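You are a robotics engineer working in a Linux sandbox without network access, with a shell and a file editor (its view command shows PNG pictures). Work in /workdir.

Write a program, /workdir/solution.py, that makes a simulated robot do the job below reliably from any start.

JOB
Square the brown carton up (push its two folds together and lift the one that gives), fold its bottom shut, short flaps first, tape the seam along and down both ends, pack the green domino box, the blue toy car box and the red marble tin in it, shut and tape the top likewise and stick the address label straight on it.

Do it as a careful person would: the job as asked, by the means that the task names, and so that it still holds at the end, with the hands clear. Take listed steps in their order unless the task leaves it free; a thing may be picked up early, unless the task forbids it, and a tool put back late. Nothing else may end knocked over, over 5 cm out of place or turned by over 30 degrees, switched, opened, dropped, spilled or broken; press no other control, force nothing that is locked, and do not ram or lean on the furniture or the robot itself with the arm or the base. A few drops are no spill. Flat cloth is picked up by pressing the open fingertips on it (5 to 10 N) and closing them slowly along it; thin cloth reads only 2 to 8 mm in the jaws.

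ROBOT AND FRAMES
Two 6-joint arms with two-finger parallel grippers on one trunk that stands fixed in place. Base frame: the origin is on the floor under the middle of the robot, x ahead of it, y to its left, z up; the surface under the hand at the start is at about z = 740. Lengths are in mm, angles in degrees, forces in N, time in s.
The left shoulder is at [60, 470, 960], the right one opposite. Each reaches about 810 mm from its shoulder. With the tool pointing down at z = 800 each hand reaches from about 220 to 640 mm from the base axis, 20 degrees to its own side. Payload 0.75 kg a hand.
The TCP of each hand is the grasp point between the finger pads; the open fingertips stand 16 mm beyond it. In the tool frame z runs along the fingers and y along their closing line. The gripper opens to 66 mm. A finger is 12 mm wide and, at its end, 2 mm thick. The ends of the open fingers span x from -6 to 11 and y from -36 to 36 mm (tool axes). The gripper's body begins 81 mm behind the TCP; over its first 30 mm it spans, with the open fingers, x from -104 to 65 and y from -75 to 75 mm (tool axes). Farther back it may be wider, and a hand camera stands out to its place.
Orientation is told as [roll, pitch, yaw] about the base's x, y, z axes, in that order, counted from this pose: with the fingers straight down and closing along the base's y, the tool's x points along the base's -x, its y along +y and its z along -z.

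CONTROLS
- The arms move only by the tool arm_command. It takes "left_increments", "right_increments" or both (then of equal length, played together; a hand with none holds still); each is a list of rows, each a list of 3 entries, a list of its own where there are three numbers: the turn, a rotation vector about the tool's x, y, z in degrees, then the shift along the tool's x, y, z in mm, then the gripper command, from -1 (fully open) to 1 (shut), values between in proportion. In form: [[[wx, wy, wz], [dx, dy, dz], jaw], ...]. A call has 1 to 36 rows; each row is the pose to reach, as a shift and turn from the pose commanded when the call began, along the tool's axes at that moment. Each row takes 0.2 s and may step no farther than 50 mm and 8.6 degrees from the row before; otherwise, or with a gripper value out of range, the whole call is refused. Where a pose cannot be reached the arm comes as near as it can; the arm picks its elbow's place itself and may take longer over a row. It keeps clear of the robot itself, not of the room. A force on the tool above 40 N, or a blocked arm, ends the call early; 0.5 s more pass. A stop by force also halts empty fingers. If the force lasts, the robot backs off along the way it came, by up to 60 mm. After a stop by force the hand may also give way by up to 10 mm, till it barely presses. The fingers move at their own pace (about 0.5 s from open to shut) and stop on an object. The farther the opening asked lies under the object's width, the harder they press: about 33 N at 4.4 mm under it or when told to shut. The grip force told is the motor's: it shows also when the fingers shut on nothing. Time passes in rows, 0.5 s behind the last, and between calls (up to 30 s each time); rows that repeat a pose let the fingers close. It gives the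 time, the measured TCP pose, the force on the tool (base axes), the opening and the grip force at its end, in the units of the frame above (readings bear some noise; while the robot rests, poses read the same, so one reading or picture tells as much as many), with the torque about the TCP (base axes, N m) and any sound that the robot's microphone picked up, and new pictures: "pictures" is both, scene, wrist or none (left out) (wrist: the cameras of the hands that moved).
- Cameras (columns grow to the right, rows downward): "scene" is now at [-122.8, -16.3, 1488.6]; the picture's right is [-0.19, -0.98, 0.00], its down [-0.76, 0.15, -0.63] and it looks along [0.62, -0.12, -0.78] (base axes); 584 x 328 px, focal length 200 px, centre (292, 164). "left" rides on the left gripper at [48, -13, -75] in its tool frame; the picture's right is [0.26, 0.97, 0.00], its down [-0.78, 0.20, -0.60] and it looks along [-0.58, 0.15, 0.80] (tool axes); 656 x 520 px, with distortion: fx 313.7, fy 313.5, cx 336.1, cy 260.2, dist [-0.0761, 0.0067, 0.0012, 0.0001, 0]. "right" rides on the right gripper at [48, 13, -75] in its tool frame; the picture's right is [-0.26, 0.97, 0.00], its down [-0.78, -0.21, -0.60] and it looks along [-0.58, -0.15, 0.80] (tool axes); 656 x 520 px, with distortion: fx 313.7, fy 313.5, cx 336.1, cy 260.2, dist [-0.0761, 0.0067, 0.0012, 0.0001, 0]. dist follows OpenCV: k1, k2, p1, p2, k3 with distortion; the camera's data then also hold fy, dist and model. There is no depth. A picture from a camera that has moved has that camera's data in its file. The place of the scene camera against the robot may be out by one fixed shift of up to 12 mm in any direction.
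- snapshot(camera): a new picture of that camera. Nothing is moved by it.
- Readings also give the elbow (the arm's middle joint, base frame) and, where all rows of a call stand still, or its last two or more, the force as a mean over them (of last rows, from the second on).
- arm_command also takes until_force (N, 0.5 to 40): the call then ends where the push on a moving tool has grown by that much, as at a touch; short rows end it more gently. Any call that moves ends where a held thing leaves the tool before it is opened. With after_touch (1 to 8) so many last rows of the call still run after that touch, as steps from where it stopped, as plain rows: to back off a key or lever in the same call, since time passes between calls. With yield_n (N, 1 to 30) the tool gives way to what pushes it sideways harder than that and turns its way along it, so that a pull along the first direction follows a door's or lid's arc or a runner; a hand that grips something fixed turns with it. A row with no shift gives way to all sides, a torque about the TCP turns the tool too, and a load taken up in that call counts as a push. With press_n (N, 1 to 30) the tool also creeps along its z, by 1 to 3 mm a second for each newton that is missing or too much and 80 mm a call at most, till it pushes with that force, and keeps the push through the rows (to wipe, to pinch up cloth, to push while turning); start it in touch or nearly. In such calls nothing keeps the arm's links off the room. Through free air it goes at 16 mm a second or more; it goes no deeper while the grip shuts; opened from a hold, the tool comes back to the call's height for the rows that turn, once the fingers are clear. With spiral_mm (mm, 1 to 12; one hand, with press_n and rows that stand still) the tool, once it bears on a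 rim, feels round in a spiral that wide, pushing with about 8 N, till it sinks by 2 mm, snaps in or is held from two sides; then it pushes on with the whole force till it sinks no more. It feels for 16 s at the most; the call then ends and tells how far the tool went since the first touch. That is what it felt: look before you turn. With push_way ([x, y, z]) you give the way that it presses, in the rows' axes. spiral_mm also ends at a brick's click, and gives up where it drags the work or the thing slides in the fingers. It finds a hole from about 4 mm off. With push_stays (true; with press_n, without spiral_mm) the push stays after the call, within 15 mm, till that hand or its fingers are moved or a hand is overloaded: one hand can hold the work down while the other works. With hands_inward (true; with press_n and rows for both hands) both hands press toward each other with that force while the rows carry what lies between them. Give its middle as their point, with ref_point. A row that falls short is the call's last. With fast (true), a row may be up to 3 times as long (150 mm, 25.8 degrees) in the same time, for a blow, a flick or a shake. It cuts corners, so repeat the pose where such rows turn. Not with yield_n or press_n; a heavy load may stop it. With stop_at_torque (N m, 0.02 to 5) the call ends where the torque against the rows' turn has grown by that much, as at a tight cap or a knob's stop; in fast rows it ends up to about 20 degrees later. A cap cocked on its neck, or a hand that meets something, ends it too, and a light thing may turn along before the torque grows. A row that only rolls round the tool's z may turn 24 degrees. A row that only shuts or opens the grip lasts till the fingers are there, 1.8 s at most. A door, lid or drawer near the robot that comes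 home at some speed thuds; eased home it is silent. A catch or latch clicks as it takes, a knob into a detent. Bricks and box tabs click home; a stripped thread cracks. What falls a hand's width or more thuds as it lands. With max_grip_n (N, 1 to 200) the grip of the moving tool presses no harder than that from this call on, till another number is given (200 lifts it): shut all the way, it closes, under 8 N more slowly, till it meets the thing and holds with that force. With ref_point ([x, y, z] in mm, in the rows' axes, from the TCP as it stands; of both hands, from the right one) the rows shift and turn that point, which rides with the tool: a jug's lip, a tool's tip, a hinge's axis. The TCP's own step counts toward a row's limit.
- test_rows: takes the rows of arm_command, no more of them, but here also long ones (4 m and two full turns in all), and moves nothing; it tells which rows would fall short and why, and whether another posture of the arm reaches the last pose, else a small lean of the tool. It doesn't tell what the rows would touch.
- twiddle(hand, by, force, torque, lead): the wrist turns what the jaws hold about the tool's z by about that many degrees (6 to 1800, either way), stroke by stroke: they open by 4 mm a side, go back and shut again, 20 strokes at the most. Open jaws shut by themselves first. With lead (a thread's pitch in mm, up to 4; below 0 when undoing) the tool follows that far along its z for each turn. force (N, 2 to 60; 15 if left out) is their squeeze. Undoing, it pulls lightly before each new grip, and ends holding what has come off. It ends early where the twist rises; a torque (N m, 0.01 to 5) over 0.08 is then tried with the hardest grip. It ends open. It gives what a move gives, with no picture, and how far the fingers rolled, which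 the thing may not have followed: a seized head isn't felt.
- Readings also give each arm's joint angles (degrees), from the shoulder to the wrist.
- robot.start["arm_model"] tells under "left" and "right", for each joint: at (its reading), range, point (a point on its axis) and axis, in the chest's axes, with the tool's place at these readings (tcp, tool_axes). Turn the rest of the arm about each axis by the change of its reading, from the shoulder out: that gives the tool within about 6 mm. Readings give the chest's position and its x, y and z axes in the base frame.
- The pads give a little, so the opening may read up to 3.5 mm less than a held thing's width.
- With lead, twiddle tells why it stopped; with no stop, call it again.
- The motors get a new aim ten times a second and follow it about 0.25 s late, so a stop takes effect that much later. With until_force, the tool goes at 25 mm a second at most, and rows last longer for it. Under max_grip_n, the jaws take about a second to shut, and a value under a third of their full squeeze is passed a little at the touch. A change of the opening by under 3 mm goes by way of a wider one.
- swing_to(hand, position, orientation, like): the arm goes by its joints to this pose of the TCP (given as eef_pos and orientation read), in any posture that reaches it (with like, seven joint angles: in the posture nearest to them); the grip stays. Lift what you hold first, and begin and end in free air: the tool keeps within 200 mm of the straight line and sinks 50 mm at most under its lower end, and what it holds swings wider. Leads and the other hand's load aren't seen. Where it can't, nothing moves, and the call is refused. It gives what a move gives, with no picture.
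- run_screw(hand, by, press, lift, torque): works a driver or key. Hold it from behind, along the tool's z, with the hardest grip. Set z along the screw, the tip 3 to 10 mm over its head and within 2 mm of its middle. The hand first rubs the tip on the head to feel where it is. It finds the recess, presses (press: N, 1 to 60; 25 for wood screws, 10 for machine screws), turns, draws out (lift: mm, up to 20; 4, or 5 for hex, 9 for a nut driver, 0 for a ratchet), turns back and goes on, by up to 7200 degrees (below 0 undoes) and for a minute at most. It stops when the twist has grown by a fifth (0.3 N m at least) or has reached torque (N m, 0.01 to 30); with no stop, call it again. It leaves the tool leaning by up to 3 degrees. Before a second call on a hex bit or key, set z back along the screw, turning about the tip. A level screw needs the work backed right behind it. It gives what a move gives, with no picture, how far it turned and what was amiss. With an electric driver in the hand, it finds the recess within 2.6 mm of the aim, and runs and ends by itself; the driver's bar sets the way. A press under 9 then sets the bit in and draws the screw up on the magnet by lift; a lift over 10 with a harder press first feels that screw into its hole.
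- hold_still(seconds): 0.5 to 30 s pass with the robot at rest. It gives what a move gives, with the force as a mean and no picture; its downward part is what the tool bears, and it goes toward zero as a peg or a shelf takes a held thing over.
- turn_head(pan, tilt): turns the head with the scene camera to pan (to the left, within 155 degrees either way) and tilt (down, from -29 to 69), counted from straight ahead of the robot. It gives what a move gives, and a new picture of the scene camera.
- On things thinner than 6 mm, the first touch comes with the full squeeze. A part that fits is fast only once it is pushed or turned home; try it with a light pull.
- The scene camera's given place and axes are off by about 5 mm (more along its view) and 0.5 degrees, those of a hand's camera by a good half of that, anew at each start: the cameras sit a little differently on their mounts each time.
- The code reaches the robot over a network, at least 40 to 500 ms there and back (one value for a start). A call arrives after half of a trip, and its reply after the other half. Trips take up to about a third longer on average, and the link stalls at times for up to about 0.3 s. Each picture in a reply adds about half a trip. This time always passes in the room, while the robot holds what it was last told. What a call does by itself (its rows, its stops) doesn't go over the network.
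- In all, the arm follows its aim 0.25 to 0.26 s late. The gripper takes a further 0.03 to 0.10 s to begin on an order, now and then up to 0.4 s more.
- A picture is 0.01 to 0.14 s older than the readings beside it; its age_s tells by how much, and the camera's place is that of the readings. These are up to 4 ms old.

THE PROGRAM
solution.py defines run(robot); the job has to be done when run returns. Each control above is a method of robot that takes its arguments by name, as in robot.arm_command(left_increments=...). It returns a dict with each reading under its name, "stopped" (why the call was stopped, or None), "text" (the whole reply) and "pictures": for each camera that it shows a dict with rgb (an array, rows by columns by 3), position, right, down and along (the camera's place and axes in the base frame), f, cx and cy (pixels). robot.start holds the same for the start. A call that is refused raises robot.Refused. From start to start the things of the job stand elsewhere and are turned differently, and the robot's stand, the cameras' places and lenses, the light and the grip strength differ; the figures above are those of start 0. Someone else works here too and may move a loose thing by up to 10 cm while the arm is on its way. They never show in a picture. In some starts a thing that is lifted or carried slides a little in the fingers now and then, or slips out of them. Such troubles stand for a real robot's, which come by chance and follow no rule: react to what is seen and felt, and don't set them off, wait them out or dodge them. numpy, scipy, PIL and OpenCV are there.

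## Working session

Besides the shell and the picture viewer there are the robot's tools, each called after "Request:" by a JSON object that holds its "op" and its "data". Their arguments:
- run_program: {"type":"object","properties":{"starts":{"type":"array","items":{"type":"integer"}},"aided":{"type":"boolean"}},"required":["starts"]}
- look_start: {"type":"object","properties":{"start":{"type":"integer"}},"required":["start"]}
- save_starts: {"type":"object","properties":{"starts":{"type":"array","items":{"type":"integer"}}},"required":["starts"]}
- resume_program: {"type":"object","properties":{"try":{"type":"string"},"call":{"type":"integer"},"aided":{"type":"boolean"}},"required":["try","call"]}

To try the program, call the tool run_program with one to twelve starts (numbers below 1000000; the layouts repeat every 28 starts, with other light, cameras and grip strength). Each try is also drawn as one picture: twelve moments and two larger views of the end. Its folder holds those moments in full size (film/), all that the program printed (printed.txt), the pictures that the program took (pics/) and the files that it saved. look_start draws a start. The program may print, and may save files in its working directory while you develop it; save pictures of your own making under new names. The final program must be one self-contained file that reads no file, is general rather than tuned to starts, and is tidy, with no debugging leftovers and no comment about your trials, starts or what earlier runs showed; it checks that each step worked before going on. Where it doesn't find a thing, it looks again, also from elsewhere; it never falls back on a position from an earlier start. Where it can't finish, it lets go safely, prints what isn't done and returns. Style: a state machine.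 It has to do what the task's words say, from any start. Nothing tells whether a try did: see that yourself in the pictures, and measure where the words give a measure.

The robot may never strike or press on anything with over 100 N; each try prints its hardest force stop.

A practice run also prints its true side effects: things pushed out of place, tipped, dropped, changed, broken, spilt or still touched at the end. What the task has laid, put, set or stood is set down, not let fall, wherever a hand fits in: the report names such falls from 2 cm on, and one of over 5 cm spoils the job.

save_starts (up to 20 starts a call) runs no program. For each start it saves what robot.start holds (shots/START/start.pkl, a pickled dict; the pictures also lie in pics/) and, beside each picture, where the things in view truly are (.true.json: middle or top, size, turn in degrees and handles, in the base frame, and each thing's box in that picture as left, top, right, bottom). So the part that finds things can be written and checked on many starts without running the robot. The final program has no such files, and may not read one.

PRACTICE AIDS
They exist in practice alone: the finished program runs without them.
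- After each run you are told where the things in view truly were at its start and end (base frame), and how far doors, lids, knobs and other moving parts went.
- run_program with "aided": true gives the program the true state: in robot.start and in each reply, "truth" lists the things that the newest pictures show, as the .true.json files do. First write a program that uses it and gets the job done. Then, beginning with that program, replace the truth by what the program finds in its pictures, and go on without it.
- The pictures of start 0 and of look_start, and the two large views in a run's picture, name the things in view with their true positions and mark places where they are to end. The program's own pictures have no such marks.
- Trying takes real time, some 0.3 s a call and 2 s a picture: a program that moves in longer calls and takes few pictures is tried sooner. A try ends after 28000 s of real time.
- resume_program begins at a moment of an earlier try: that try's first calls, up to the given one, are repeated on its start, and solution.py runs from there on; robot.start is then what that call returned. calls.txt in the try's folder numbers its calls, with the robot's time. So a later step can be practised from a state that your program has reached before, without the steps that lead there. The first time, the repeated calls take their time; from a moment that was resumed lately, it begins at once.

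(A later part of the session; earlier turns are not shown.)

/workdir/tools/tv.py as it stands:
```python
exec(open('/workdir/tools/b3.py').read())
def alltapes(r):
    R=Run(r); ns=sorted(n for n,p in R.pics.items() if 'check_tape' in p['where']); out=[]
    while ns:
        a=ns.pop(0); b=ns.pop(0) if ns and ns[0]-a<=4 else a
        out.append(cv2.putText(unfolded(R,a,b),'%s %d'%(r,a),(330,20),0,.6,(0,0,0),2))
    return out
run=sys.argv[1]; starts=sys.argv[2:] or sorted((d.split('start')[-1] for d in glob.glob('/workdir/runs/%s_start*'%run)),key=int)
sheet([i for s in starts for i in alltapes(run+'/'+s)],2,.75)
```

Request:
{"op": "run_program", "data": {"starts": [24,33,34,45,44,46,49,51,54,36,29,32], "aided": true}}

```text
start 24: the program ran to its end; ended at 1137 s after 493 calls; force stops 0; side effects: none; picture: runs/086_start24/film.png
truly, at the start (base frame, mm): brown carton middle [410.0, -173.0, 742.0], turned -78.0 degrees; green domino box middle [337.0, 189.0, 758.0], turned 91.0 degrees; brown carton inside top [366.0, -182.0, 828.0], turned -78.0 degrees; blue toy car box middle [245.0, 227.0, 760.0], turned -74.0 degrees; red marble tin middle [249.0, -373.0, 766.0], turned -83.0 degrees; address label middle [481.0, 166.0, 815.0], turned -106.0 degrees; label feeder middle [513.0, 156.0, 777.0], turned -106.0 degrees; brown carton left wall middle [403.0, -139.0, 749.0], turned to 2.0 degrees (shut 90.0, open 0.0); brown carton left bottom flap middle [315.0, -157.0, 749.0], turned to 0.0 degrees (shut 90.0, open 0.0); brown carton left top flap middle [491.0, -121.0, 749.0], turned to 0.0 degrees (shut 90.0, open 0.0); brown carton back bottom flap middle [352.0, -358.0, 752.0], turned to 0.0 degrees (shut 90.0, open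 0.0); brown carton back wall middle [444.0, -340.0, 752.0], turned to 178.0 degrees (shut 90.0, open 0.0); brown carton front bottom flap middle [318.0, -192.0, 742.0], turned to 0.0 degrees (shut 90.0, open 0.0); brown carton front top flap middle [502.0, -154.0, 742.0], turned to 0.0 degrees (shut 90.0, open 0.0); brown carton back top flap middle [536.0, -321.0, 752.0], turned to 0.0 degrees (shut 90.0, open 0.0); red tape gun middle [509.0, -516.0, 769.0], turned -8.0 degrees
truly, at the end (base frame, mm): brown carton middle [335.0, -140.0, 792.0], turned 140.0 degrees; address label middle [371.0, -91.0, 845.0], turned -129.0 degrees; red tape gun middle [513.0, -509.0, 769.0], turned -1.0 degrees; brown carton left top flap middle [451.0, -124.0, 839.0], turned to 90.0 degrees (shut 90.0, open 0.0); brown carton left wall middle [484.0, -152.0, 792.0], turned to 90.2 degrees (shut 90.0, open 0.0); brown carton front top flap middle [362.0, -107.0, 843.0], turned to 90.2 degrees (shut 90.0, open 0.0); label feeder middle [513.0, 156.0, 777.0], turned -106.0 degrees
truly, parts that move: brown carton left wall turns from 90 (shut) to 0 (open) degrees: 2 at the start, 2 to 135 on the way, 90.2 at the end; brown carton left bottom flap turns from 90 (shut) to 0 (open) degrees: 0 at the start, 0 to 154.5 on the way, 89.8 at the end; brown carton left top flap turns from 90 (shut) to 0 (open) degrees: 0 at the start, 0 to 157.4 on the way, 90 at the end; brown carton back bottom flap turns from 90 (shut) to 0 (open) degrees: 0 at the start, 0 to 90.6 on the way, 90 at the end; brown carton back wall turns from 90 (shut) to 0 (open) degrees: 178 at the start, 45 to 178 on the way, 89.8 at the end; brown carton front bottom flap turns from 90 (shut) to 0 (open) degrees: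 0 at the start, 0 to 90.7 on the way, 90.2 at the end; brown carton front top flap turns from 90 (shut) to 0 (open) degrees: 0 at the start, -0.7 to 90.3 on the way, 90.2 at the end; brown carton back top flap turns from 90 (shut) to 0 (open) degrees: 0 at the start, -2.1 to 90.3 on the way, 90 at the end

start 33: the program ran to its end; ended at 1247 s after 494 calls; force stops 0; side effects: none; picture: runs/086_start33/film.png
truly, at the start (base frame, mm): brown carton middle [415.0, -71.0, 742.0], turned -104.0 degrees; green domino box middle [364.0, 148.0, 758.0], turned -13.0 degrees; brown carton inside top [372.0, -60.0, 828.0], turned -104.0 degrees; blue toy car box middle [412.0, 276.0, 760.0], turned 46.0 degrees; red marble tin middle [280.0, -436.0, 766.0], turned 13.0 degrees; address label middle [583.0, 155.0, 815.0], turned -67.0 degrees; brown carton back bottom flap middle [283.0, -213.0, 752.0], turned to 0.0 degrees (shut 90.0, open 0.0); brown carton left bottom flap middle [336.0, -15.0, 749.0], turned to 0.0 degrees (shut 90.0, open 0.0); brown carton back wall middle [375.0, -236.0, 752.0], turned to 178.0 degrees (shut 90.0, open 0.0); brown carton front bottom flap middle [324.0, -48.0, 742.0], turned to 0.0 degrees (shut 90.0, open 0.0); brown carton left wall middle [423.0, -37.0, 749.0], turned to 2.0 degrees (shut 90.0, open 0.0); brown carton back top flap middle [466.0, -258.0, 752.0], turned to 0.0 degrees (shut 90.0, open 0.0); brown carton front top flap middle [506.0, -93.0, 742.0], turned to 0.0 degrees (shut 90.0, open 0.0); brown carton left top flap middle [511.0, -58.0, 749.0], turned to 0.0 degrees (shut 90.0, open 0.0); label feeder middle [613.0, 168.0, 777.0], turned -67.0 degrees; leaflet middle [714.0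, -150.0, 873.0], turned -97.0 degrees
truly, at the end (base frame, mm): brown carton middle [339.0, -141.0, 792.0], turned 140.0 degrees; address label middle [373.0, -92.0, 845.0], turned -128.0 degrees; red tape gun middle [520.0, -470.0, 769.0], turned 10.0 degrees; brown carton left top flap middle [455.0, -125.0, 839.0], turned to 89.9 degrees (shut 90.0, open 0.0); brown carton left wall middle [488.0, -153.0, 792.0], turned to 89.7 degrees (shut 90.0, open 0.0); brown carton front top flap middle [367.0, -108.0, 843.0], turned to 90.2 degrees (shut 90.0, open 0.0)
truly, parts that move: brown carton back bottom flap turns from 90 (shut) to 0 (open) degrees: 0 at the start, 0 to 90.6 on the way, 90 at the end; brown carton left bottom flap turns from 90 (shut) to 0 (open) degrees: 0 at the start, 0 to 153.8 on the way, 89.8 at the end; brown carton back wall turns from 90 (shut) to 0 (open) degrees: 178 at the start, 45 to 178 on the way, 90.3 at the end; brown carton front bottom flap turns from 90 (shut) to 0 (open) degrees: 0 at the start, 0 to 90.8 on the way, 90.2 at the end; brown carton left wall turns from 90 (shut) to 0 (open) degrees: 2 at the start, 2 to 135 on the way, 89.7 at the end; brown carton back top flap turns from 90 (shut) to 0 (open) degrees: 0 at the start, -2.8 to 90.3 on the way, 90.1 at the end; brown carton front top flap turns from 90 (shut) to 0 (open) degrees: 0 at the start, -0.4 to 90.3 on the way, 90.2 at the end; brown carton left top flap turns from 90 (shut) to 0 (open) degrees: 0 at the start, 0 to 157.9 on the way, 89.9 at the end

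start 34: the program ran to its end; ended at 1297 s after 509 calls; force stops 0; side effects: none; picture: runs/086_start34/film.png
truly, at the start (base frame, mm): brown carton middle [505.0, -45.0, 742.0], turned -90.0 degrees; green domino box middle [533.0, 184.0, 758.0], turned 86.0 degrees; brown carton inside top [460.0, -45.0, 828.0], turned -90.0 degrees; blue toy car box middle [426.0, 251.0, 760.0], turned 177.0 degrees; red marble tin middle [410.0, -420.0, 766.0], turned -90.0 degrees; address label middle [623.0, 190.0, 815.0], turned -90.0 degrees; brown carton left bottom flap middle [415.0, -10.0, 749.0], turned to 0.0 degrees (shut 90.0, open 0.0); brown carton front bottom flap middle [411.0, -45.0, 742.0], turned to 0.0 degrees (shut 90.0, open 0.0); brown carton left wall middle [505.0, -10.0, 749.0], turned to 2.0 degrees (shut 90.0, open 0.0); brown carton back bottom flap middle [411.0, -215.0, 752.0], turned to 0.0 degrees (shut 90.0, open 0.0); brown carton left top flap middle [595.0, -10.0, 749.0], turned to 0.0 degrees (shut 90.0, open 0.0); label feeder middle [656.0, 190.0, 777.0], turned -90.0 degrees; brown carton front top flap middle [599.0, -45.0, 742.0], turned to 0.0 degrees (shut 90.0, open 0.0); brown carton back wall middle [505.0, -215.0, 752.0], turned to 178.0 degrees (shut 90.0, open 0.0)
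truly, at the end (base frame, mm): brown carton middle [349.0, -141.0, 792.0], turned 140.0 degrees; address label middle [383.0, -94.0, 845.0], turned -131.0 degrees; red tape gun middle [572.0, -461.0, 769.0], turned 11.0 degrees; brown carton left top flap middle [464.0, -126.0, 839.0], turned to 90.0 degrees (shut 90.0, open 0.0); brown carton left wall middle [497.0, -153.0, 792.0], turned to 89.2 degrees (shut 90.0, open 0.0); brown carton front top flap middle [377.0, -108.0, 843.0], turned to 90.2 degrees (shut 90.0, open 0.0)
truly, parts that move: brown carton left bottom flap turns from 90 (shut) to 0 (open) degrees: 0 at the start, 0 to 150.5 on the way, 89.8 at the end; brown carton front bottom flap turns from 90 (shut) to 0 (open) degrees: 0 at the start, 0 to 90.5 on the way, 90.2 at the end; brown carton left wall turns from 90 (shut) to 0 (open) degrees: 2 at the start, 2 to 135 on the way, 89.2 at the end; brown carton back bottom flap turns from 90 (shut) to 0 (open) degrees: 0 at the start, 0 to 90.4 on the way, 90 at the end; brown carton left top flap turns from 90 (shut) to 0 (open) degrees: 0 at the start, 0 to 157.7 on the way, 90 at the end; brown carton front top flap turns from 90 (shut) to 0 (open) degrees: 0 at the start, -1 to 90.3 on the way, 90.2 at the end; brown carton back wall turns from 90 (shut) to 0 (open) degrees: 178 at the start, 45 to 178 on the way, 90.8 at the end; brown carton back top flap turns from 90 (shut) to 0 (open) degrees: 0 at the start, -4.1 to 90.3 on the way, 90 at the end

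start 45: the program ran to its end; ended at 1150 s after 498 calls; force stops 0; side effects: none; picture: runs/086_start45/film.png
truly, at the start (base frame, mm): brown carton middle [455.0, -45.0, 742.0], turned -90.0 degrees; green domino box middle [387.0, 144.0, 758.0], turned -4.0 degrees; brown carton inside top [410.0, -45.0, 828.0], turned -90.0 degrees; blue toy car box middle [458.0, 235.0, 760.0], turned -162.0 degrees; red marble tin middle [307.0, -471.0, 766.0], turned 158.0 degrees; address label middle [573.0, 190.0, 815.0], turned -90.0 degrees; brown carton back bottom flap middle [361.0, -215.0, 752.0], turned to 0.0 degrees (shut 90.0, open 0.0); brown carton front bottom flap middle [361.0, -45.0, 742.0], turned to 0.0 degrees (shut 90.0, open 0.0); brown carton left bottom flap middle [365.0, -10.0, 749.0], turned to 0.0 degrees (shut 90.0, open 0.0); brown carton back wall middle [455.0, -215.0, 752.0], turned to 178.0 degrees (shut 90.0, open 0.0); brown carton left wall middle [455.0, -10.0, 749.0], turned to 2.0 degrees (shut 90.0, open 0.0); label feeder middle [606.0, 190.0, 777.0], turned -90.0 degrees; brown carton back top flap middle [549.0, -215.0, 752.0], turned to 0.0 degrees (shut 90.0, open 0.0); brown carton front top flap middle [549.0, -45.0, 742.0], turned to 0.0 degrees (shut 90.0, open 0.0); brown carton left top flap middle [545.0, -10.0, 749.0], turned to 0.0 degrees (shut 90.0, open 0.0); red tape gun middle [519.0, -466.0, 769.0], turned 10.0 degrees
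truly, at the end (base frame, mm): brown carton middle [336.0, -146.0, 792.0], turned 139.0 degrees; address label middle [374.0, -98.0, 845.0], turned -131.0 degrees; red tape gun middle [521.0, -461.0, 769.0], turned 16.0 degrees; brown carton left top flap middle [451.0, -132.0, 839.0], turned to 89.9 degrees (shut 90.0, open 0.0); brown carton left wall middle [484.0, -160.0, 792.0], turned to 89.3 degrees (shut 90.0, open 0.0); brown carton front top flap middle [364.0, -113.0, 843.0], turned to 90.2 degrees (shut 90.0, open 0.0); label feeder middle [606.0, 190.0, 777.0], turned -90.0 degrees
truly, parts that move: brown carton back bottom flap turns from 90 (shut) to 0 (open) degrees: 0 at the start, 0 to 90.6 on the way, 90 at the end; brown carton front bottom flap turns from 90 (shut) to 0 (open) degrees: 0 at the start, 0 to 90.7 on the way, 90.2 at the end; brown carton left bottom flap turns from 90 (shut) to 0 (open) degrees: 0 at the start, 0 to 150.4 on the way, 89.8 at the end; brown carton back wall turns from 90 (shut) to 0 (open) degrees: 178 at the start, 45 to 178 on the way, 90.7 at the end; brown carton left wall turns from 90 (shut) to 0 (open) degrees: 2 at the start, 2 to 135 on the way, 89.3 at the end; brown carton back top flap turns from 90 (shut) to 0 (open) degrees: 0 at the start, -2.3 to 90.3 on the way, 90 at the end; brown carton front top flap turns from 90 (shut) to 0 (open) degrees: 0 at the start, -0.5 to 90.3 on the way, 90.2 at the end; brown carton left top flap turns from 90 (shut) to 0 (open) degrees: 0 at the start, 0 to 158.6 on the way, 89.9 at the end

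start 44: the program ran to its end; ended at 1357 s after 489 calls; force stops 0; side effects: none; picture: runs/086_start44/film.png
truly, at the start (base frame, mm): brown carton middle [505.0, -45.0, 742.0], turned -90.0 degrees; green domino box middle [483.0, 148.0, 758.0], turned -149.0 degrees; brown carton inside top [460.0, -45.0, 828.0], turned -90.0 degrees; blue toy car box middle [445.0, 292.0, 760.0], turned 25.0 degrees; red marble tin middle [356.0, -436.0, 766.0], turned 28.0 degrees; address label middle [623.0, 190.0, 815.0], turned -90.0 degrees; brown carton back bottom flap middle [411.0, -215.0, 752.0], turned to 0.0 degrees (shut 90.0, open 0.0); brown carton back wall middle [505.0, -215.0, 752.0], turned to 178.0 degrees (shut 90.0, open 0.0); brown carton front bottom flap middle [411.0, -45.0, 742.0], turned to 0.0 degrees (shut 90.0, open 0.0); brown carton left bottom flap middle [415.0, -10.0, 749.0], turned to 0.0 degrees (shut 90.0, open 0.0); brown carton left wall middle [505.0, -10.0, 749.0], turned to 2.0 degrees (shut 90.0, open 0.0); brown carton back top flap middle [599.0, -215.0, 752.0], turned to 0.0 degrees (shut 90.0, open 0.0); label feeder middle [656.0, 190.0, 777.0], turned -90.0 degrees; brown carton front top flap middle [599.0, -45.0, 742.0], turned to 0.0 degrees (shut 90.0, open 0.0); brown carton left top flap middle [595.0, -10.0, 749.0], turned to 0.0 degrees (shut 90.0, open 0.0); red tape gun middle [569.0, -466.0, 769.0], turned 10.0 degrees
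truly, at the end (base frame, mm): brown carton middle [352.0, -146.0, 792.0], turned 139.0 degrees; address label middle [388.0, -99.0, 845.0], turned -130.0 degrees; red tape gun middle [567.0, -466.0, 769.0], turned 10.0 degrees; brown carton left top flap middle [468.0, -131.0, 839.0], turned to 90.0 degrees (shut 90.0, open 0.0); brown carton left wall middle [501.0, -159.0, 792.0], turned to 89.5 degrees (shut 90.0, open 0.0); brown carton front top flap middle [381.0, -113.0, 843.0], turned to 90.2 degrees (shut 90.0, open 0.0)
truly, parts that move: brown carton back bottom flap turns from 90 (shut) to 0 (open) degrees: 0 at the start, 0 to 91 on the way, 90.1 at the end; brown carton back wall turns from 90 (shut) to 0 (open) degrees: 178 at the start, 45 to 178 on the way, 90.5 at the end; brown carton front bottom flap turns from 90 (shut) to 0 (open) degrees: 0 at the start, 0 to 91.2 on the way, 90.3 at the end; brown carton left bottom flap turns from 90 (shut) to 0 (open) degrees: 0 at the start, 0 to 158.7 on the way, 89.8 at the end; brown carton left wall turns from 90 (shut) to 0 (open) degrees: 2 at the start, 2 to 135 on the way, 89.5 at the end; brown carton back top flap turns from 90 (shut) to 0 (open) degrees: 0 at the start, -2.7 to 90.3 on the way, 90 at the end; brown carton front top flap turns from 90 (shut) to 0 (open) degrees: 0 at the start, -0.3 to 90.3 on the way, 90.2 at the end; brown carton left top flap turns from 90 (shut) to 0 (open) degrees: 0 at the start, 0 to 161.1 on the way, 90 at the end

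start 46: the program ran to its end; ended at 1141 s after 498 calls; force stops 0; side effects: none; picture: runs/086_start46/film.png
truly, at the start (base frame, mm): brown carton middle [505.0, -45.0, 742.0], turned -90.0 degrees; green domino box middle [450.0, 150.0, 758.0], turned -3.0 degrees; brown carton inside top [460.0, -45.0, 828.0], turned -90.0 degrees; blue toy car box middle [414.0, 320.0, 760.0], turned 101.0 degrees; red marble tin middle [410.0, -420.0, 766.0], turned -90.0 degrees; address label middle [623.0, 190.0, 815.0], turned -90.0 degrees; brown carton left bottom flap middle [415.0, -10.0, 749.0], turned to 0.0 degrees (shut 90.0, open 0.0); brown carton front bottom flap middle [411.0, -45.0, 742.0], turned to 0.0 degrees (shut 90.0, open 0.0); brown carton back bottom flap middle [411.0, -215.0, 752.0], turned to 0.0 degrees (shut 90.0, open 0.0); brown carton left wall middle [505.0, -10.0, 749.0], turned to 2.0 degrees (shut 90.0, open 0.0); brown carton back wall middle [505.0, -215.0, 752.0], turned to 178.0 degrees (shut 90.0, open 0.0); label feeder middle [656.0, 190.0, 777.0], turned -90.0 degrees; brown carton left top flap middle [595.0, -10.0, 749.0], turned to 0.0 degrees (shut 90.0, open 0.0); brown carton front top flap middle [599.0, -45.0, 742.0], turned to 0.0 degrees (shut 90.0, open 0.0)
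truly, at the end (base frame, mm): brown carton middle [356.0, -146.0, 792.0], turned 138.0 degrees; address label middle [393.0, -102.0, 845.0], turned -132.0 degrees; red tape gun middle [575.0, -466.0, 769.0], turned 10.0 degrees; brown carton left top flap middle [473.0, -133.0, 839.0], turned to 90.0 degrees (shut 90.0, open 0.0); brown carton left wall middle [505.0, -162.0, 792.0], turned to 90.0 degrees (shut 90.0, open 0.0); brown carton front top flap middle [385.0, -113.0, 843.0], turned to 90.2 degrees (shut 90.0, open 0.0)
truly, parts that move: brown carton left bottom flap turns from 90 (shut) to 0 (open) degrees: 0 at the start, 0 to 150.2 on the way, 89.8 at the end; brown carton front bottom flap turns from 90 (shut) to 0 (open) degrees: 0 at the start, 0 to 90.8 on the way, 90.2 at the end; brown carton back bottom flap turns from 90 (shut) to 0 (open) degrees: 0 at the start, 0 to 90.7 on the way, 90 at the end; brown carton left wall turns from 90 (shut) to 0 (open) degrees: 2 at the start, 2 to 135 on the way, 90 at the end; brown carton back wall turns from 90 (shut) to 0 (open) degrees: 178 at the start, 45 to 178 on the way, 90 at the end; brown carton left top flap turns from 90 (shut) to 0 (open) degrees: 0 at the start, 0 to 157.7 on the way, 90 at the end; brown carton front top flap turns from 90 (shut) to 0 (open) degrees: 0 at the start, -0.1 to 90.3 on the way, 90.2 at the end; brown carton back top flap turns from 90 (shut) to 0 (open) degrees: 0 at the start, -4.4 to 90.3 on the way, 90 at the end

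start 49: the program ran to its end; ended at 1377 s after 601 calls; force stops 0; side effects: none; picture: runs/086_start49/film.png
truly, at the start (base frame, mm): brown carton middle [505.0, -45.0, 742.0], turned -90.0 degrees; green domino box middle [450.0, 150.0, 758.0], turned -3.0 degrees; brown carton inside top [460.0, -45.0, 828.0], turned -90.0 degrees; blue toy car box middle [546.0, 323.0, 760.0], turned -94.0 degrees; red marble tin middle [410.0, -420.0, 766.0], turned -90.0 degrees; address label middle [623.0, 190.0, 815.0], turned -90.0 degrees; brown carton back bottom flap middle [411.0, -215.0, 752.0], turned to 0.0 degrees (shut 90.0, open 0.0); brown carton left bottom flap middle [415.0, -10.0, 749.0], turned to 0.0 degrees (shut 90.0, open 0.0); brown carton front bottom flap middle [411.0, -45.0, 742.0], turned to 0.0 degrees (shut 90.0, open 0.0); brown carton back wall middle [505.0, -215.0, 752.0], turned to 178.0 degrees (shut 90.0, open 0.0); brown carton left wall middle [505.0, -10.0, 749.0], turned to 2.0 degrees (shut 90.0, open 0.0); brown carton left top flap middle [595.0, -10.0, 749.0], turned to 0.0 degrees (shut 90.0, open 0.0); brown carton back top flap middle [599.0, -215.0, 752.0], turned to 0.0 degrees (shut 90.0, open 0.0); brown carton front top flap middle [599.0, -45.0, 742.0], turned to 0.0 degrees (shut 90.0, open 0.0); label feeder middle [656.0, 190.0, 777.0], turned -90.0 degrees
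truly, at the end (base frame, mm): brown carton middle [353.0, -145.0, 792.0], turned 140.0 degrees; address label middle [387.0, -97.0, 845.0], turned -131.0 degrees; red tape gun middle [571.0, -467.0, 769.0], turned 11.0 degrees; brown carton left top flap middle [467.0, -129.0, 839.0], turned to 90.0 degrees (shut 90.0, open 0.0); brown carton left wall middle [501.0, -156.0, 792.0], turned to 89.0 degrees (shut 90.0, open 0.0); brown carton front top flap middle [380.0, -112.0, 843.0], turned to 90.2 degrees (shut 90.0, open 0.0)
truly, parts that move: brown carton back bottom flap turns from 90 (shut) to 0 (open) degrees: 0 at the start, 0 to 90.6 on the way, 90 at the end; brown carton left bottom flap turns from 90 (shut) to 0 (open) degrees: 0 at the start, 0 to 151.2 on the way, 89.8 at the end; brown carton front bottom flap turns from 90 (shut) to 0 (open) degrees: 0 at the start, 0 to 90.7 on the way, 90.2 at the end; brown carton back wall turns from 90 (shut) to 0 (open) degrees: 178 at the start, 45 to 178 on the way, 91 at the end; brown carton left wall turns from 90 (shut) to 0 (open) degrees: 2 at the start, 2 to 135 on the way, 89 at the end; brown carton left top flap turns from 90 (shut) to 0 (open) degrees: 0 at the start, 0 to 157.6 on the way, 90 at the end; brown carton back top flap turns from 90 (shut) to 0 (open) degrees: 0 at the start, -4.1 to 90.3 on the way, 90 at the end; brown carton front top flap turns from 90 (shut) to 0 (open) degrees: 0 at the start, -0.2 to 90.3 on the way, 90.2 at the end

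start 51: the program ran to its end; ended at 1310 s after 481 calls; force stops 0; side effects: none; picture: runs/086_start51/film.png
truly, at the start (base frame, mm): brown carton middle [456.0, -55.0, 742.0], turned -96.0 degrees; green domino box middle [400.0, 150.0, 758.0], turned -3.0 degrees; brown carton inside top [411.0, -50.0, 828.0], turned -96.0 degrees; blue toy car box middle [379.0, 333.0, 760.0], turned 67.0 degrees; red marble tin middle [360.0, -420.0, 766.0], turned -90.0 degrees; address label middle [573.0, 190.0, 815.0], turned -90.0 degrees; brown carton back bottom flap middle [344.0, -214.0, 752.0], turned to 0.0 degrees (shut 90.0, open 0.0); brown carton back wall middle [437.0, -224.0, 752.0], turned to 178.0 degrees (shut 90.0, open 0.0); brown carton front bottom flap middle [362.0, -45.0, 742.0], turned to 0.0 degrees (shut 90.0, open 0.0); brown carton left bottom flap middle [370.0, -10.0, 749.0], turned to 0.0 degrees (shut 90.0, open 0.0); brown carton left wall middle [459.0, -20.0, 749.0], turned to 2.0 degrees (shut 90.0, open 0.0); brown carton back top flap middle [530.0, -234.0, 752.0], turned to 0.0 degrees (shut 90.0, open 0.0); brown carton front top flap middle [549.0, -66.0, 742.0], turned to 0.0 degrees (shut 90.0, open 0.0); brown carton left top flap middle [549.0, -30.0, 749.0], turned to 0.0 degrees (shut 90.0, open 0.0); red tape gun middle [519.0, -466.0, 769.0], turned 10.0 degrees; label feeder middle [606.0, 190.0, 777.0], turned -90.0 degrees
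truly, at the end (base frame, mm): brown carton middle [326.0, -147.0, 792.0], turned 139.0 degrees; address label middle [361.0, -101.0, 845.0], turned -130.0 degrees; red tape gun middle [525.0, -464.0, 769.0], turned 10.0 degrees; brown carton left top flap middle [441.0, -133.0, 839.0], turned to 90.0 degrees (shut 90.0, open 0.0); brown carton left wall middle [474.0, -161.0, 792.0], turned to 89.2 degrees (shut 90.0, open 0.0); brown carton front top flap middle [354.0, -115.0, 843.0], turned to 90.2 degrees (shut 90.0, open 0.0); label feeder middle [606.0, 190.0, 777.0], turned -90.0 degrees
truly, parts that move: brown carton back bottom flap turns from 90 (shut) to 0 (open) degrees: 0 at the start, 0 to 90.7 on the way, 90 at the end; brown carton back wall turns from 90 (shut) to 0 (open) degrees: 178 at the start, 45 to 178 on the way, 90.8 at the end; brown carton front bottom flap turns from 90 (shut) to 0 (open) degrees: 0 at the start, 0 to 91 on the way, 90.3 at the end; brown carton left bottom flap turns from 90 (shut) to 0 (open) degrees: 0 at the start, 0 to 157.8 on the way, 89.8 at the end; brown carton left wall turns from 90 (shut) to 0 (open) degrees: 2 at the start, 2 to 135 on the way, 89.2 at the end; brown carton back top flap turns from 90 (shut) to 0 (open) degrees: 0 at the start, -2.4 to 90.3 on the way, 90 at the end; brown carton front top flap turns from 90 (shut) to 0 (open) degrees: 0 at the start, -0.4 to 90.3 on the way, 90.2 at the end; brown carton left top flap turns from 90 (shut) to 0 (open) degrees: 0 at the start, 0 to 159.2 on the way, 90 at the end

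start 54: the program ran to its end; ended at 1180 s after 476 calls; force stops 0; side effects: none; picture: runs/086_start54/film.png
truly, at the start (base frame, mm): green domino box middle [504.0, 132.0, 758.0], turned -176.0 degrees; brown carton inside top [460.0, -45.0, 828.0], turned -90.0 degrees; blue toy car box middle [551.0, 321.0, 760.0], turned -130.0 degrees; red marble tin middle [410.0, -420.0, 766.0], turned -90.0 degrees; address label middle [623.0, 190.0, 815.0], turned -90.0 degrees; brown carton back bottom flap middle [411.0, -215.0, 752.0], turned to 0.0 degrees (shut 90.0, open 0.0); brown carton front bottom flap middle [411.0, -45.0, 742.0], turned to 0.0 degrees (shut 90.0, open 0.0); brown carton left bottom flap middle [415.0, -10.0, 749.0], turned to 0.0 degrees (shut 90.0, open 0.0); brown carton back wall middle [505.0, -215.0, 752.0], turned to 178.0 degrees (shut 90.0, open 0.0); brown carton left wall middle [505.0, -10.0, 749.0], turned to 2.0 degrees (shut 90.0, open 0.0); brown carton back top flap middle [599.0, -215.0, 752.0], turned to 0.0 degrees (shut 90.0, open 0.0); brown carton front top flap middle [599.0, -45.0, 742.0], turned to 0.0 degrees (shut 90.0, open 0.0); brown carton left top flap middle [595.0, -10.0, 749.0], turned to 0.0 degrees (shut 90.0, open 0.0)
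truly, at the end (base frame, mm): brown carton middle [353.0, -141.0, 792.0], turned 139.0 degrees; address label middle [390.0, -96.0, 845.0], turned -131.0 degrees; red tape gun middle [570.0, -464.0, 769.0], turned 10.0 degrees; brown carton left top flap middle [470.0, -128.0, 839.0], turned to 90.0 degrees (shut 90.0, open 0.0); brown carton left wall middle [502.0, -157.0, 792.0], turned to 89.9 degrees (shut 90.0, open 0.0); brown carton front top flap middle [382.0, -109.0, 843.0], turned to 90.2 degrees (shut 90.0, open 0.0)
truly, parts that move: brown carton back bottom flap turns from 90 (shut) to 0 (open) degrees: 0 at the start, -1.5 to 90.7 on the way, 90 at the end; brown carton front bottom flap turns from 90 (shut) to 0 (open) degrees: 0 at the start, -1.4 to 90.9 on the way, 90.3 at the end; brown carton left bottom flap turns from 90 (shut) to 0 (open) degrees: 0 at the start, 0 to 147.3 on the way, 89.8 at the end; brown carton back wall turns from 90 (shut) to 0 (open) degrees: 178 at the start, 45 to 178 on the way, 90.1 at the end; brown carton left wall turns from 90 (shut) to 0 (open) degrees: 2 at the start, 2 to 135 on the way, 89.9 at the end; brown carton back top flap turns from 90 (shut) to 0 (open) degrees: 0 at the start, -5.9 to 90.3 on the way, 90 at the end; brown carton front top flap turns from 90 (shut) to 0 (open) degrees: 0 at the start, -2.2 to 90.3 on the way, 90.2 at the end; brown carton left top flap turns from 90 (shut) to 0 (open) degrees: 0 at the start, -0.3 to 157.5 on the way, 90 at the end

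start 36: the program ran to its end; ended at 1130 s after 482 calls; force stops 0; side effects: none; picture: runs/086_start36/film.png
truly, at the start (base frame, mm): brown carton middle [384.0, -123.0, 742.0], turned -91.0 degrees; green domino box middle [378.0, 278.0, 758.0], turned -40.0 degrees; brown carton inside top [339.0, -123.0, 828.0], turned -91.0 degrees; blue toy car box middle [327.0, 170.0, 760.0], turned -7.0 degrees; red marble tin middle [260.0, -470.0, 766.0], turned -90.0 degrees; address label middle [473.0, 140.0, 815.0], turned -90.0 degrees; brown carton back top flap middle [476.0, -294.0, 752.0], turned to 0.0 degrees (shut 90.0, open 0.0); brown carton back wall middle [382.0, -293.0, 752.0], turned to 178.0 degrees (shut 90.0, open 0.0); label feeder middle [506.0, 140.0, 777.0], turned -90.0 degrees; brown carton left wall middle [384.0, -88.0, 749.0], turned to 2.0 degrees (shut 90.0, open 0.0); brown carton left bottom flap middle [294.0, -87.0, 749.0], turned to 0.0 degrees (shut 90.0, open 0.0); brown carton back bottom flap middle [289.0, -292.0, 752.0], turned to 0.0 degrees (shut 90.0, open 0.0); brown carton left top flap middle [474.0, -89.0, 749.0], turned to 0.0 degrees (shut 90.0, open 0.0); brown carton front bottom flap middle [290.0, -123.0, 742.0], turned to 0.0 degrees (shut 90.0, open 0.0); red tape gun middle [419.0, -516.0, 769.0], turned 10.0 degrees; brown carton front top flap middle [478.0, -124.0, 742.0], turned to 0.0 degrees (shut 90.0, open 0.0)
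truly, at the end (base frame, mm): brown carton middle [331.0, -140.0, 792.0], turned 140.0 degrees; address label middle [368.0, -91.0, 845.0], turned -130.0 degrees; red tape gun middle [416.0, -510.0, 769.0], turned 16.0 degrees; brown carton left top flap middle [446.0, -123.0, 839.0], turned to 90.0 degrees (shut 90.0, open 0.0); brown carton left wall middle [480.0, -150.0, 792.0], turned to 89.3 degrees (shut 90.0, open 0.0); brown carton front top flap middle [359.0, -107.0, 843.0], turned to 90.2 degrees (shut 90.0, open 0.0); label feeder middle [506.0, 140.0, 777.0], turned -90.0 degrees
truly, parts that move: brown carton back top flap turns from 90 (shut) to 0 (open) degrees: 0 at the start, -2.7 to 90.3 on the way, 90 at the end; brown carton back wall turns from 90 (shut) to 0 (open) degrees: 178 at the start, 45 to 178 on the way, 90.7 at the end; brown carton left wall turns from 90 (shut) to 0 (open) degrees: 2 at the start, 2 to 135 on the way, 89.3 at the end; brown carton left bottom flap turns from 90 (shut) to 0 (open) degrees: 0 at the start, 0 to 160.6 on the way, 89.8 at the end; brown carton back bottom flap turns from 90 (shut) to 0 (open) degrees: 0 at the start, 0 to 90.5 on the way, 90 at the end; brown carton left top flap turns from 90 (shut) to 0 (open) degrees: 0 at the start, 0 to 159.8 on the way, 90 at the end; brown carton front bottom flap turns from 90 (shut) to 0 (open) degrees: 0 at the start, 0 to 90.8 on the way, 90 at the end; brown carton front top flap turns from 90 (shut) to 0 (open) degrees: 0 at the start, -0.4 to 90.3 on the way, 90.2 at the end

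start 29: the program ran to its end; ended at 1137 s after 481 calls; force stops 0; side effects: none; picture: runs/086_start29/film.png
truly, at the start (base frame, mm): brown carton middle [505.0, -45.0, 742.0], turned -90.0 degrees; green domino box middle [450.0, 150.0, 758.0], turned -3.0 degrees; brown carton inside top [460.0, -45.0, 828.0], turned -90.0 degrees; blue toy car box middle [471.0, 270.0, 760.0], turned -179.0 degrees; red marble tin middle [410.0, -420.0, 766.0], turned -90.0 degrees; address label middle [623.0, 190.0, 815.0], turned -90.0 degrees; brown carton front bottom flap middle [411.0, -45.0, 742.0], turned to 0.0 degrees (shut 90.0, open 0.0); brown carton left bottom flap middle [415.0, -10.0, 749.0], turned to 0.0 degrees (shut 90.0, open 0.0); brown carton back bottom flap middle [411.0, -215.0, 752.0], turned to 0.0 degrees (shut 90.0, open 0.0); brown carton left wall middle [505.0, -10.0, 749.0], turned to 2.0 degrees (shut 90.0, open 0.0); brown carton back wall middle [505.0, -215.0, 752.0], turned to 178.0 degrees (shut 90.0, open 0.0); brown carton left top flap middle [595.0, -10.0, 749.0], turned to 0.0 degrees (shut 90.0, open 0.0); brown carton front top flap middle [599.0, -45.0, 742.0], turned to 0.0 degrees (shut 90.0, open 0.0); brown carton back top flap middle [599.0, -215.0, 752.0], turned to 0.0 degrees (shut 90.0, open 0.0); label feeder middle [656.0, 190.0, 777.0], turned -90.0 degrees
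truly, at the end (base frame, mm): brown carton middle [355.0, -150.0, 792.0], turned 139.0 degrees; address label middle [389.0, -101.0, 845.0], turned -131.0 degrees; red tape gun middle [573.0, -465.0, 769.0], turned 10.0 degrees; brown carton left top flap middle [468.0, -136.0, 839.0], turned to 90.0 degrees (shut 90.0, open 0.0); brown carton left wall middle [502.0, -163.0, 792.0], turned to 88.1 degrees (shut 90.0, open 0.0); brown carton front top flap middle [383.0, -117.0, 843.0], turned to 90.2 degrees (shut 90.0, open 0.0); label feeder middle [656.0, 190.0, 777.0], turned -90.0 degrees
truly, parts that move: brown carton front bottom flap turns from 90 (shut) to 0 (open) degrees: 0 at the start, 0 to 90.5 on the way, 90.2 at the end; brown carton left bottom flap turns from 90 (shut) to 0 (open) degrees: 0 at the start, 0 to 156.2 on the way, 89.8 at the end; brown carton back bottom flap turns from 90 (shut) to 0 (open) degrees: 0 at the start, 0 to 90.6 on the way, 90 at the end; brown carton left wall turns from 90 (shut) to 0 (open) degrees: 2 at the start, 2 to 135 on the way, 88.1 at the end; brown carton back wall turns from 90 (shut) to 0 (open) degrees: 178 at the start, 45 to 178 on the way, 91.9 at the end; brown carton left top flap turns from 90 (shut) to 0 (open) degrees: 0 at the start, 0 to 157.9 on the way, 90 at the end; brown carton front top flap turns from 90 (shut) to 0 (open) degrees: 0 at the start, -0.4 to 90.3 on the way, 90.2 at the end; brown carton back top flap turns from 90 (shut) to 0 (open) degrees: 0 at the start, -3.1 to 90.3 on the way, 90 at the end

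start 32: the program ran to its end; ended at 1153 s after 519 calls; force stops 1, the hardest at 40 N; side effects: none; picture: runs/086_start32/film.png
truly, at the start (base frame, mm): brown carton middle [505.0, -45.0, 742.0], turned -90.0 degrees; green domino box middle [498.0, 168.0, 758.0], turned -170.0 degrees; brown carton inside top [460.0, -45.0, 828.0], turned -90.0 degrees; blue toy car box middle [498.0, 311.0, 760.0], turned 17.0 degrees; red marble tin middle [410.0, -420.0, 766.0], turned -90.0 degrees; address label middle [623.0, 190.0, 815.0], turned -90.0 degrees; brown carton left bottom flap middle [415.0, -10.0, 749.0], turned to 0.0 degrees (shut 90.0, open 0.0); brown carton front bottom flap middle [411.0, -45.0, 742.0], turned to 0.0 degrees (shut 90.0, open 0.0); brown carton left wall middle [505.0, -10.0, 749.0], turned to 2.0 degrees (shut 90.0, open 0.0); brown carton back bottom flap middle [411.0, -215.0, 752.0], turned to 0.0 degrees (shut 90.0, open 0.0); brown carton back wall middle [505.0, -215.0, 752.0], turned to 178.0 degrees (shut 90.0, open 0.0); brown carton left top flap middle [595.0, -10.0, 749.0], turned to 0.0 degrees (shut 90.0, open 0.0); label feeder middle [656.0, 190.0, 777.0], turned -90.0 degrees; brown carton front top flap middle [599.0, -45.0, 742.0], turned to 0.0 degrees (shut 90.0, open 0.0); brown carton back top flap middle [599.0, -215.0, 752.0], turned to 0.0 degrees (shut 90.0, open 0.0)
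truly, at the end (base frame, mm): brown carton middle [351.0, -139.0, 792.0], turned 140.0 degrees; address label middle [385.0, -95.0, 845.0], turned -129.0 degrees; red tape gun middle [570.0, -462.0, 769.0], turned 11.0 degrees; brown carton left top flap middle [467.0, -123.0, 839.0], turned to 89.9 degrees (shut 90.0, open 0.0); brown carton left wall middle [500.0, -150.0, 792.0], turned to 89.7 degrees (shut 90.0, open 0.0); brown carton front top flap middle [379.0, -106.0, 843.0], turned to 90.2 degrees (shut 90.0, open 0.0)
truly, parts that move: brown carton left bottom flap turns from 90 (shut) to 0 (open) degrees: 0 at the start, 0 to 162.6 on the way, 89.8 at the end; brown carton front bottom flap turns from 90 (shut) to 0 (open) degrees: 0 at the start, 0 to 90.6 on the way, 90.2 at the end; brown carton left wall turns from 90 (shut) to 0 (open) degrees: 2 at the start, 2 to 135 on the way, 89.7 at the end; brown carton back bottom flap turns from 90 (shut) to 0 (open) degrees: 0 at the start, 0 to 90.6 on the way, 90.1 at the end; brown carton back wall turns from 90 (shut) to 0 (open) degrees: 178 at the start, 45 to 178 on the way, 90.3 at the end; brown carton left top flap turns from 90 (shut) to 0 (open) degrees: 0 at the start, 0 to 158.1 on the way, 89.9 at the end; brown carton front top flap turns from 90 (shut) to 0 (open) degrees: 0 at the start, -1.4 to 90.3 on the way, 90.2 at the end; brown carton back top flap turns from 90 (shut) to 0 (open) degrees: 0 at the start, -2.3 to 90.3 on the way, 90.1 at the end
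```

```bash
cd /workdir && tools/sum 086
```

```text
24: lo sq85 up fb fs hs g T188 s80 ct to P252 P286 P323 ft355 hs g T410 s80 ct L456 cl DONE lab [ -4 -27 105] 1/0 end493
29: lo sq81 up fb fs hs g T192 s80 ct to P258 P288 P317 ft345 hs g T403 ct L447 cl DONE lab [ -6 -28 105] 0/0 end481
32: lo sq72 <<square: stopped in row 3 (right hand): the force on the tool passed its limit at 40 N (the readings are from a>> REC94 sq106 up fb fs hs g T217 s80 ct to P284 P314 P345 ft373 hs g T433 s80 ct L481 cl DONE lab [ -2 -32 105] 1/0 end519
33: lo sq83 up fb fs hs g T189 s80 ct to P254 P297 P328 ft356 hs g T413 s55 s79 s80 <<tape: stopped in row 12 (right hand): the held thing left the tool; the commanded pose is now the measured one>> REC447 ct L460 cl DONE lab [ -6 -27 105] 2/0 end494
34: lo sq85 up fb fs hs g T195 s80 ct to P261 P302 P336 ft364 hs g T425 s80 ct L472 cl DONE lab [ -5 -29 105] 0/0 end509
36: lo sq71 up fb fs hs g T187 s80 ct to P249 P279 P310 ft339 hs g T398 s80 ct L446 cl DONE lab [ -3 -26 105] 0/0 end482
44: lo sq83 up fb fs hs g T197 s81 ct to P262 P291 P321 ft351 hs g T406 s80 ct L454 cl DONE lab [ -3 -28 105] 1/0 end489
45: lo sq83 up fb fs hs g T183 s80 ct to P249 P297 P326 ft354 hs g T413 s55 s80 ct L461 cl DONE lab [ -3 -27 105] -1/0 end498
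46: lo sq79 up fb fs hs g T189 s80 ct to P256 P292 P322 ft353 hs g T414 s80 ct L463 cl DONE lab [ -1 -30 105] 0/0 end498
49: lo sq81 up fb fs hs g T186 s71 s80 ct BAD16 hs g <<fetch_gun: stopped in row 1 (right hand): the held thing left the tool; the commanded pose is now the measured>> REC260 ct BAD16 hs g T303 s80 ct to P369 P401 P432 ft460 hs g T519 s55 s79 s80 ct L567 cl DONE lab [ -5 -29 105] -1/0 end601
51: lo sq83 up fb fs hs g T190 s80 ct to P255 P287 P315 ft344 hs g T403 s81 ct L449 cl DONE lab [ -3 -30 105] 0/0 end481
54: lo sq81 up fb fs hs g T183 s80 ct to P247 P280 P313 ft341 hs g T395 s80 ct L443 cl DONE lab [ -3 -29 105] 0/0 end476
```

```bash
cd /workdir && python3 tools/tv.py 086 29 49 33 32 45; W=190 tools/log 086 32 | sed -n '/== loosen/,/== stand_up/p'; W=190 tools/log 086 33 | tail -9;  W=190 tools/log 086 49 | sed -n '/== fetch_gun/,/== turn_over/p'; W=190 tools/log 086 29 | tail -8
```

```text
#49 t128 == loosen [514 -46] -90 [2] | [505 -45 742] -90 lw=2
#72 t166 == square [511 -47] -90 [8] | [502 -45 742] -90 lw=9
#94 t200 ! square:1584 bear_down>press stopped in row 3 (right hand): the force on the tool passed its limit at 40 N
square: stopped in row 3 (right hand): the force on the tool passed its limit at 40 N
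#94 t200 == recover [517 -162] -88 [86] | [501 -164 742] -89 lw=86
#106 t220 confirm carton q0.92 s0.89 d [-61 -2 0] [0 0 -2] [28]
#106 t220 == square [512 -101] -90 [28] | [502 -99 742] -89 lw=28
#139 t290 == stand_up [509 -122] -90 [84] | [501 -122 742] -90 lw=85
#447 t1124 ! tape:1888 put_back>travel stopped in row 12 (right hand): the held thing left the tool
tape: stopped in row 12 (right hand): the held thing left the tool
#447 t1124 == recover [389 -76] -41 [0 95 95 90 90] | [339 -141 792] 140 bb=90 bt=90 fb=90 ft=90 lb=90 lt=90 lw=90 rb=90 rt=90
#456 t1143 == check_tape [392 -76] -41 [0 95 95 90 90] | [339 -141 792] 140 bb=90 bt=90 fb=90 ft=90 lb=90 lt=90 lw=90 rb=90 rt=90
#460 t1156 -> stick_label 0.6 0.6 0.6 0.7 0.6 0.7 0.7 0.7 0.6 0.6 0.8 0.8 0.7 nan nan nan nan nan 0.8 0.7 0.7 0.7 0.8 0.7 0.7 0.7 dom [-31 -47 25] 1/0 toy [-3 9 27] 0/0 mar [-82 57 33] 0/0
#460 t1156 == stick_label [392 -76] -41 [0 95 95 90 90] | [339 -141 792] 140 bb=90 bt=90 fb=90 ft=90 lb=90 lt=90 lw=90 rb=90 rt=90
#490 t1239 == check_label [392 -76] -41 [0 95 95 90 90] | [339 -141 792] 140 bb=90 bt=90 fb=90 ft=90 lb=90 lt=90 lw=90 rb=90 rt=90
#494 t1247 -> done dom [-31 -47 25] 1/0 toy [-3 9 27] 0/0 mar [-82 57 33] 0/0 lab [-6 -27 105] 2/0
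#494 t1247 end
#171 t390 == fetch_gun [407 -72] -40 [1 95 95 90 90] | [348 -141 876] -39 bb=90 bt=-3 fb=90 ft=7 lb=96 lw=89 rb=96
#173 t394 confirm marble tin q0.00 s0.00 d [0 0 0] [0 0 0] err [-5 -1 0]
#186 t427 == tape [407 -72] -40 [1 95 95 90 90] | [348 -141 876] -39 bb=90 bt=-3 fb=91 ft=6 lb=96 lw=89 rb=96
#208 t467 ! tape:1871 roll>move heard: snap, rip, rip, rip, rip
#214 t482 ! tape:1880 roll>move heard: snap
#231 t526 == check_tape [412 -66] -40 [1 95 95 85 88] | [351 -136 876] -40 bb=90 bt=1 fb=90 ft=1 lb=91 lw=89 rb=92
#235 t539 -> hold_shut 0.6 0.6 0.6 0.6 0.6 0.6 0.7 0.7 0.6 0.7 0.9 0.9 0.9 0.7 0.8 -0.0
#235 t539 == hold_shut [412 -66] -40 [1 95 95 85 88] | [351 -136 876] -40 bb=90 bt=1 fb=90 ft=1 lb=91 lw=89 rb=92
#237 t544 confirm marble tin q0.00 s0.00 d [0 0 0] [0 0 0] err [-5 -1 0]
#247 t568 == fetch_gun [406 -71] -40 [1 95 95 90 90] | [347 -139 876] -40 bb=90 bt=-2 fb=90 ft=4 lb=91 lw=89 rb=92
#249 t573 confirm marble tin q0.00 s0.00 d [0 0 0] [0 0 0] err [-5 -1 0]
#260 t596 ! fetch_gun:1821 travel>glide stopped in row 1 (right hand): the held thing left the tool
fetch_gun: stopped in row 1 (right hand): the held thing left the tool
#260 t596 == recover [406 -71] -40 [1 95 95 90 90] | [348 -139 876] -40 bb=90 bt=-1 fb=90 ft=3 lb=92 lw=89 rb=92
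#270 t616 == check_tape [411 -67] -40 [1 95 95 90 90] | [349 -138 876] -40 bb=90 bt=-1 fb=90 ft=2 lb=92 lw=89 rb=92
#274 t630 -> hold_shut 0.6 0.6 0.6 0.6 0.6 0.6 0.6 0.7 0.6 0.6 0.9 0.9 0.9 0.7 0.8 -0.0
#274 t630 == hold_shut [411 -67] -40 [1 95 95 90 90] | [349 -138 876] -40 bb=90 bt=-1 fb=90 ft=2 lb=92 lw=89 rb=92
#279 t642 confirm marble tin q0.00 s0.00 d [0 0 0] [0 0 0] err [-5 -1 0]
#289 t667 == fetch_gun [405 -72] -40 [1 95 95 90 90] | [346 -141 876] -40 bb=90 bt=-3 fb=90 ft=5 lb=92 lw=89 rb=92
#291 t672 confirm marble tin q0.00 s0.00 d [0 0 0] [0 0 0] err [-5 -1 0]
#303 t704 == tape [405 -72] -40 [1 95 95 90 90] | [346 -140 876] -40 bb=90 bt=-3 fb=90 ft=4 lb=92 lw=89 rb=92
#331 t758 ! tape:1880 roll>move heard: snap
#348 t801 == check_tape [409 -68] -40 [1 95 95 85 88] | [348 -138 876] -40 bb=90 bt=-1 fb=90 ft=2 lb=92 lw=89 rb=93
#352 t814 -> turn_over 0.6 0.6 0.6 0.6 0.6 0.6 0.7 0.7 0.7 0.7 0.9 0.9 0.9 0.8 0.8 0.8 0.7 0.8 0.8 0.8 0.8 0.8 0.8 0.8 0.8 0.8
#352 t814 == turn_over [409 -68] -40 [1 95 95 90 90] | [348 -138 876] -40 bb=90 bt=-1 fb=90 ft=2 lb=92 lw=89 rb=93
#504 t1150 == fetch_gun [410 -75] -40 [-1 95 95 90 90] | [353 -144 792] 140 bb=90 bt=90 fb=90 ft=90 lb=90 lt=90 lw=89 rb=90 rt=90
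#519 t1187 == tape [410 -75] -40 [-1 95 95 90 90] | [352 -144 792] 140 bb=90 bt=90 fb=90 ft=90 lb=90 lt=90 lw=89 rb=90 rt=90
#527 t1199 ! tape:1855 roll>move heard: snap, rip
#546 t1239 ! tape:1879 roll>move heard: snap, rip
#547 t1241 ! tape:1880 roll>move heard: snap
#563 t1280 == check_tape [412 -73] -40 [-1 95 95 85 136] | [353 -145 792] 140 bb=90 bt=90 fb=90 ft=90 lb=90 lt=90 lw=89 rb=90 rt=90
#567 t1295 -> stick_label 0.6 0.6 0.6 0.6 0.6 0.6 0.6 0.6 0.6 0.6 0.9 0.9 0.9 0.7 0.7 0.7 0.8 0.8 0.8 0.8 0.8 0.8 0.8 0.8 0.8 0.7 dom [-30 -51 25] -1/0 toy [-7 8 27] 0/0 mar [-86 53 33] 0/0
#567 t1295 == stick_label [412 -73] -40 [-1 95 95 90 90] | [353 -145 792] 140 bb=90 bt=90 fb=90 ft=90 lb=90 lt=90 lw=89 rb=90 rt=90
#597 t1369 == check_label [412 -73] -40 [-1 95 95 90 90] | [353 -145 792] 140 bb=90 bt=90 fb=90 ft=90 lb=90 lt=90 lw=89 rb=90 rt=90
#601 t1377 -> done dom [-30 -51 25] -1/0 toy [-7 8 27] 0/0 mar [-86 53 33] 0/0 lab [-5 -29 105] -1/0
#601 t1377 end
#389 t910 == fetch_gun [411 -77] -41 [-1 95 95 90 90] | [355 -149 792] 139 bb=90 bt=90 fb=90 ft=90 lb=90 lt=90 lw=88 rb=90 rt=90
#403 t947 == tape [411 -77] -41 [-1 95 95 90 90] | [355 -150 792] 139 bb=90 bt=90 fb=90 ft=90 lb=90 lt=90 lw=88 rb=90 rt=90
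#443 t1036 == check_tape [413 -76] -40 [-1 95 95 85 141] | [355 -150 792] 139 bb=90 bt=90 fb=90 ft=90 lb=90 lt=90 lw=88 rb=90 rt=90
#447 t1053 -> stick_label 0.6 0.6 0.6 0.6 0.6 0.6 0.6 0.6 0.6 0.6 1 0.9 1 nan 0.7 0.7 0.8 0.8 0.8 0.8 0.8 0.8 0.8 0.7 0.6 0.7 dom [-30 -49 25] 3/0 toy [-9 10 27] 3/0 mar [-88 53 33] 0/0
#447 t1053 == stick_label [413 -76] -40 [-1 95 95 90 90] | [355 -150 792] 139 bb=90 bt=90 fb=90 ft=90 lb=90 lt=90 lw=88 rb=90 rt=90
#477 t1129 == check_label [413 -76] -40 [-1 95 95 90 90] | [355 -150 792] 139 bb=90 bt=90 fb=90 ft=90 lb=90 lt=90 lw=88 rb=90 rt=90
#481 t1137 -> done dom [-30 -49 25] 3/0 toy [-9 10 27] 3/0 mar [-88 53 33] 0/0 lab [-6 -28 105] 0/0
#481 t1137 end
```

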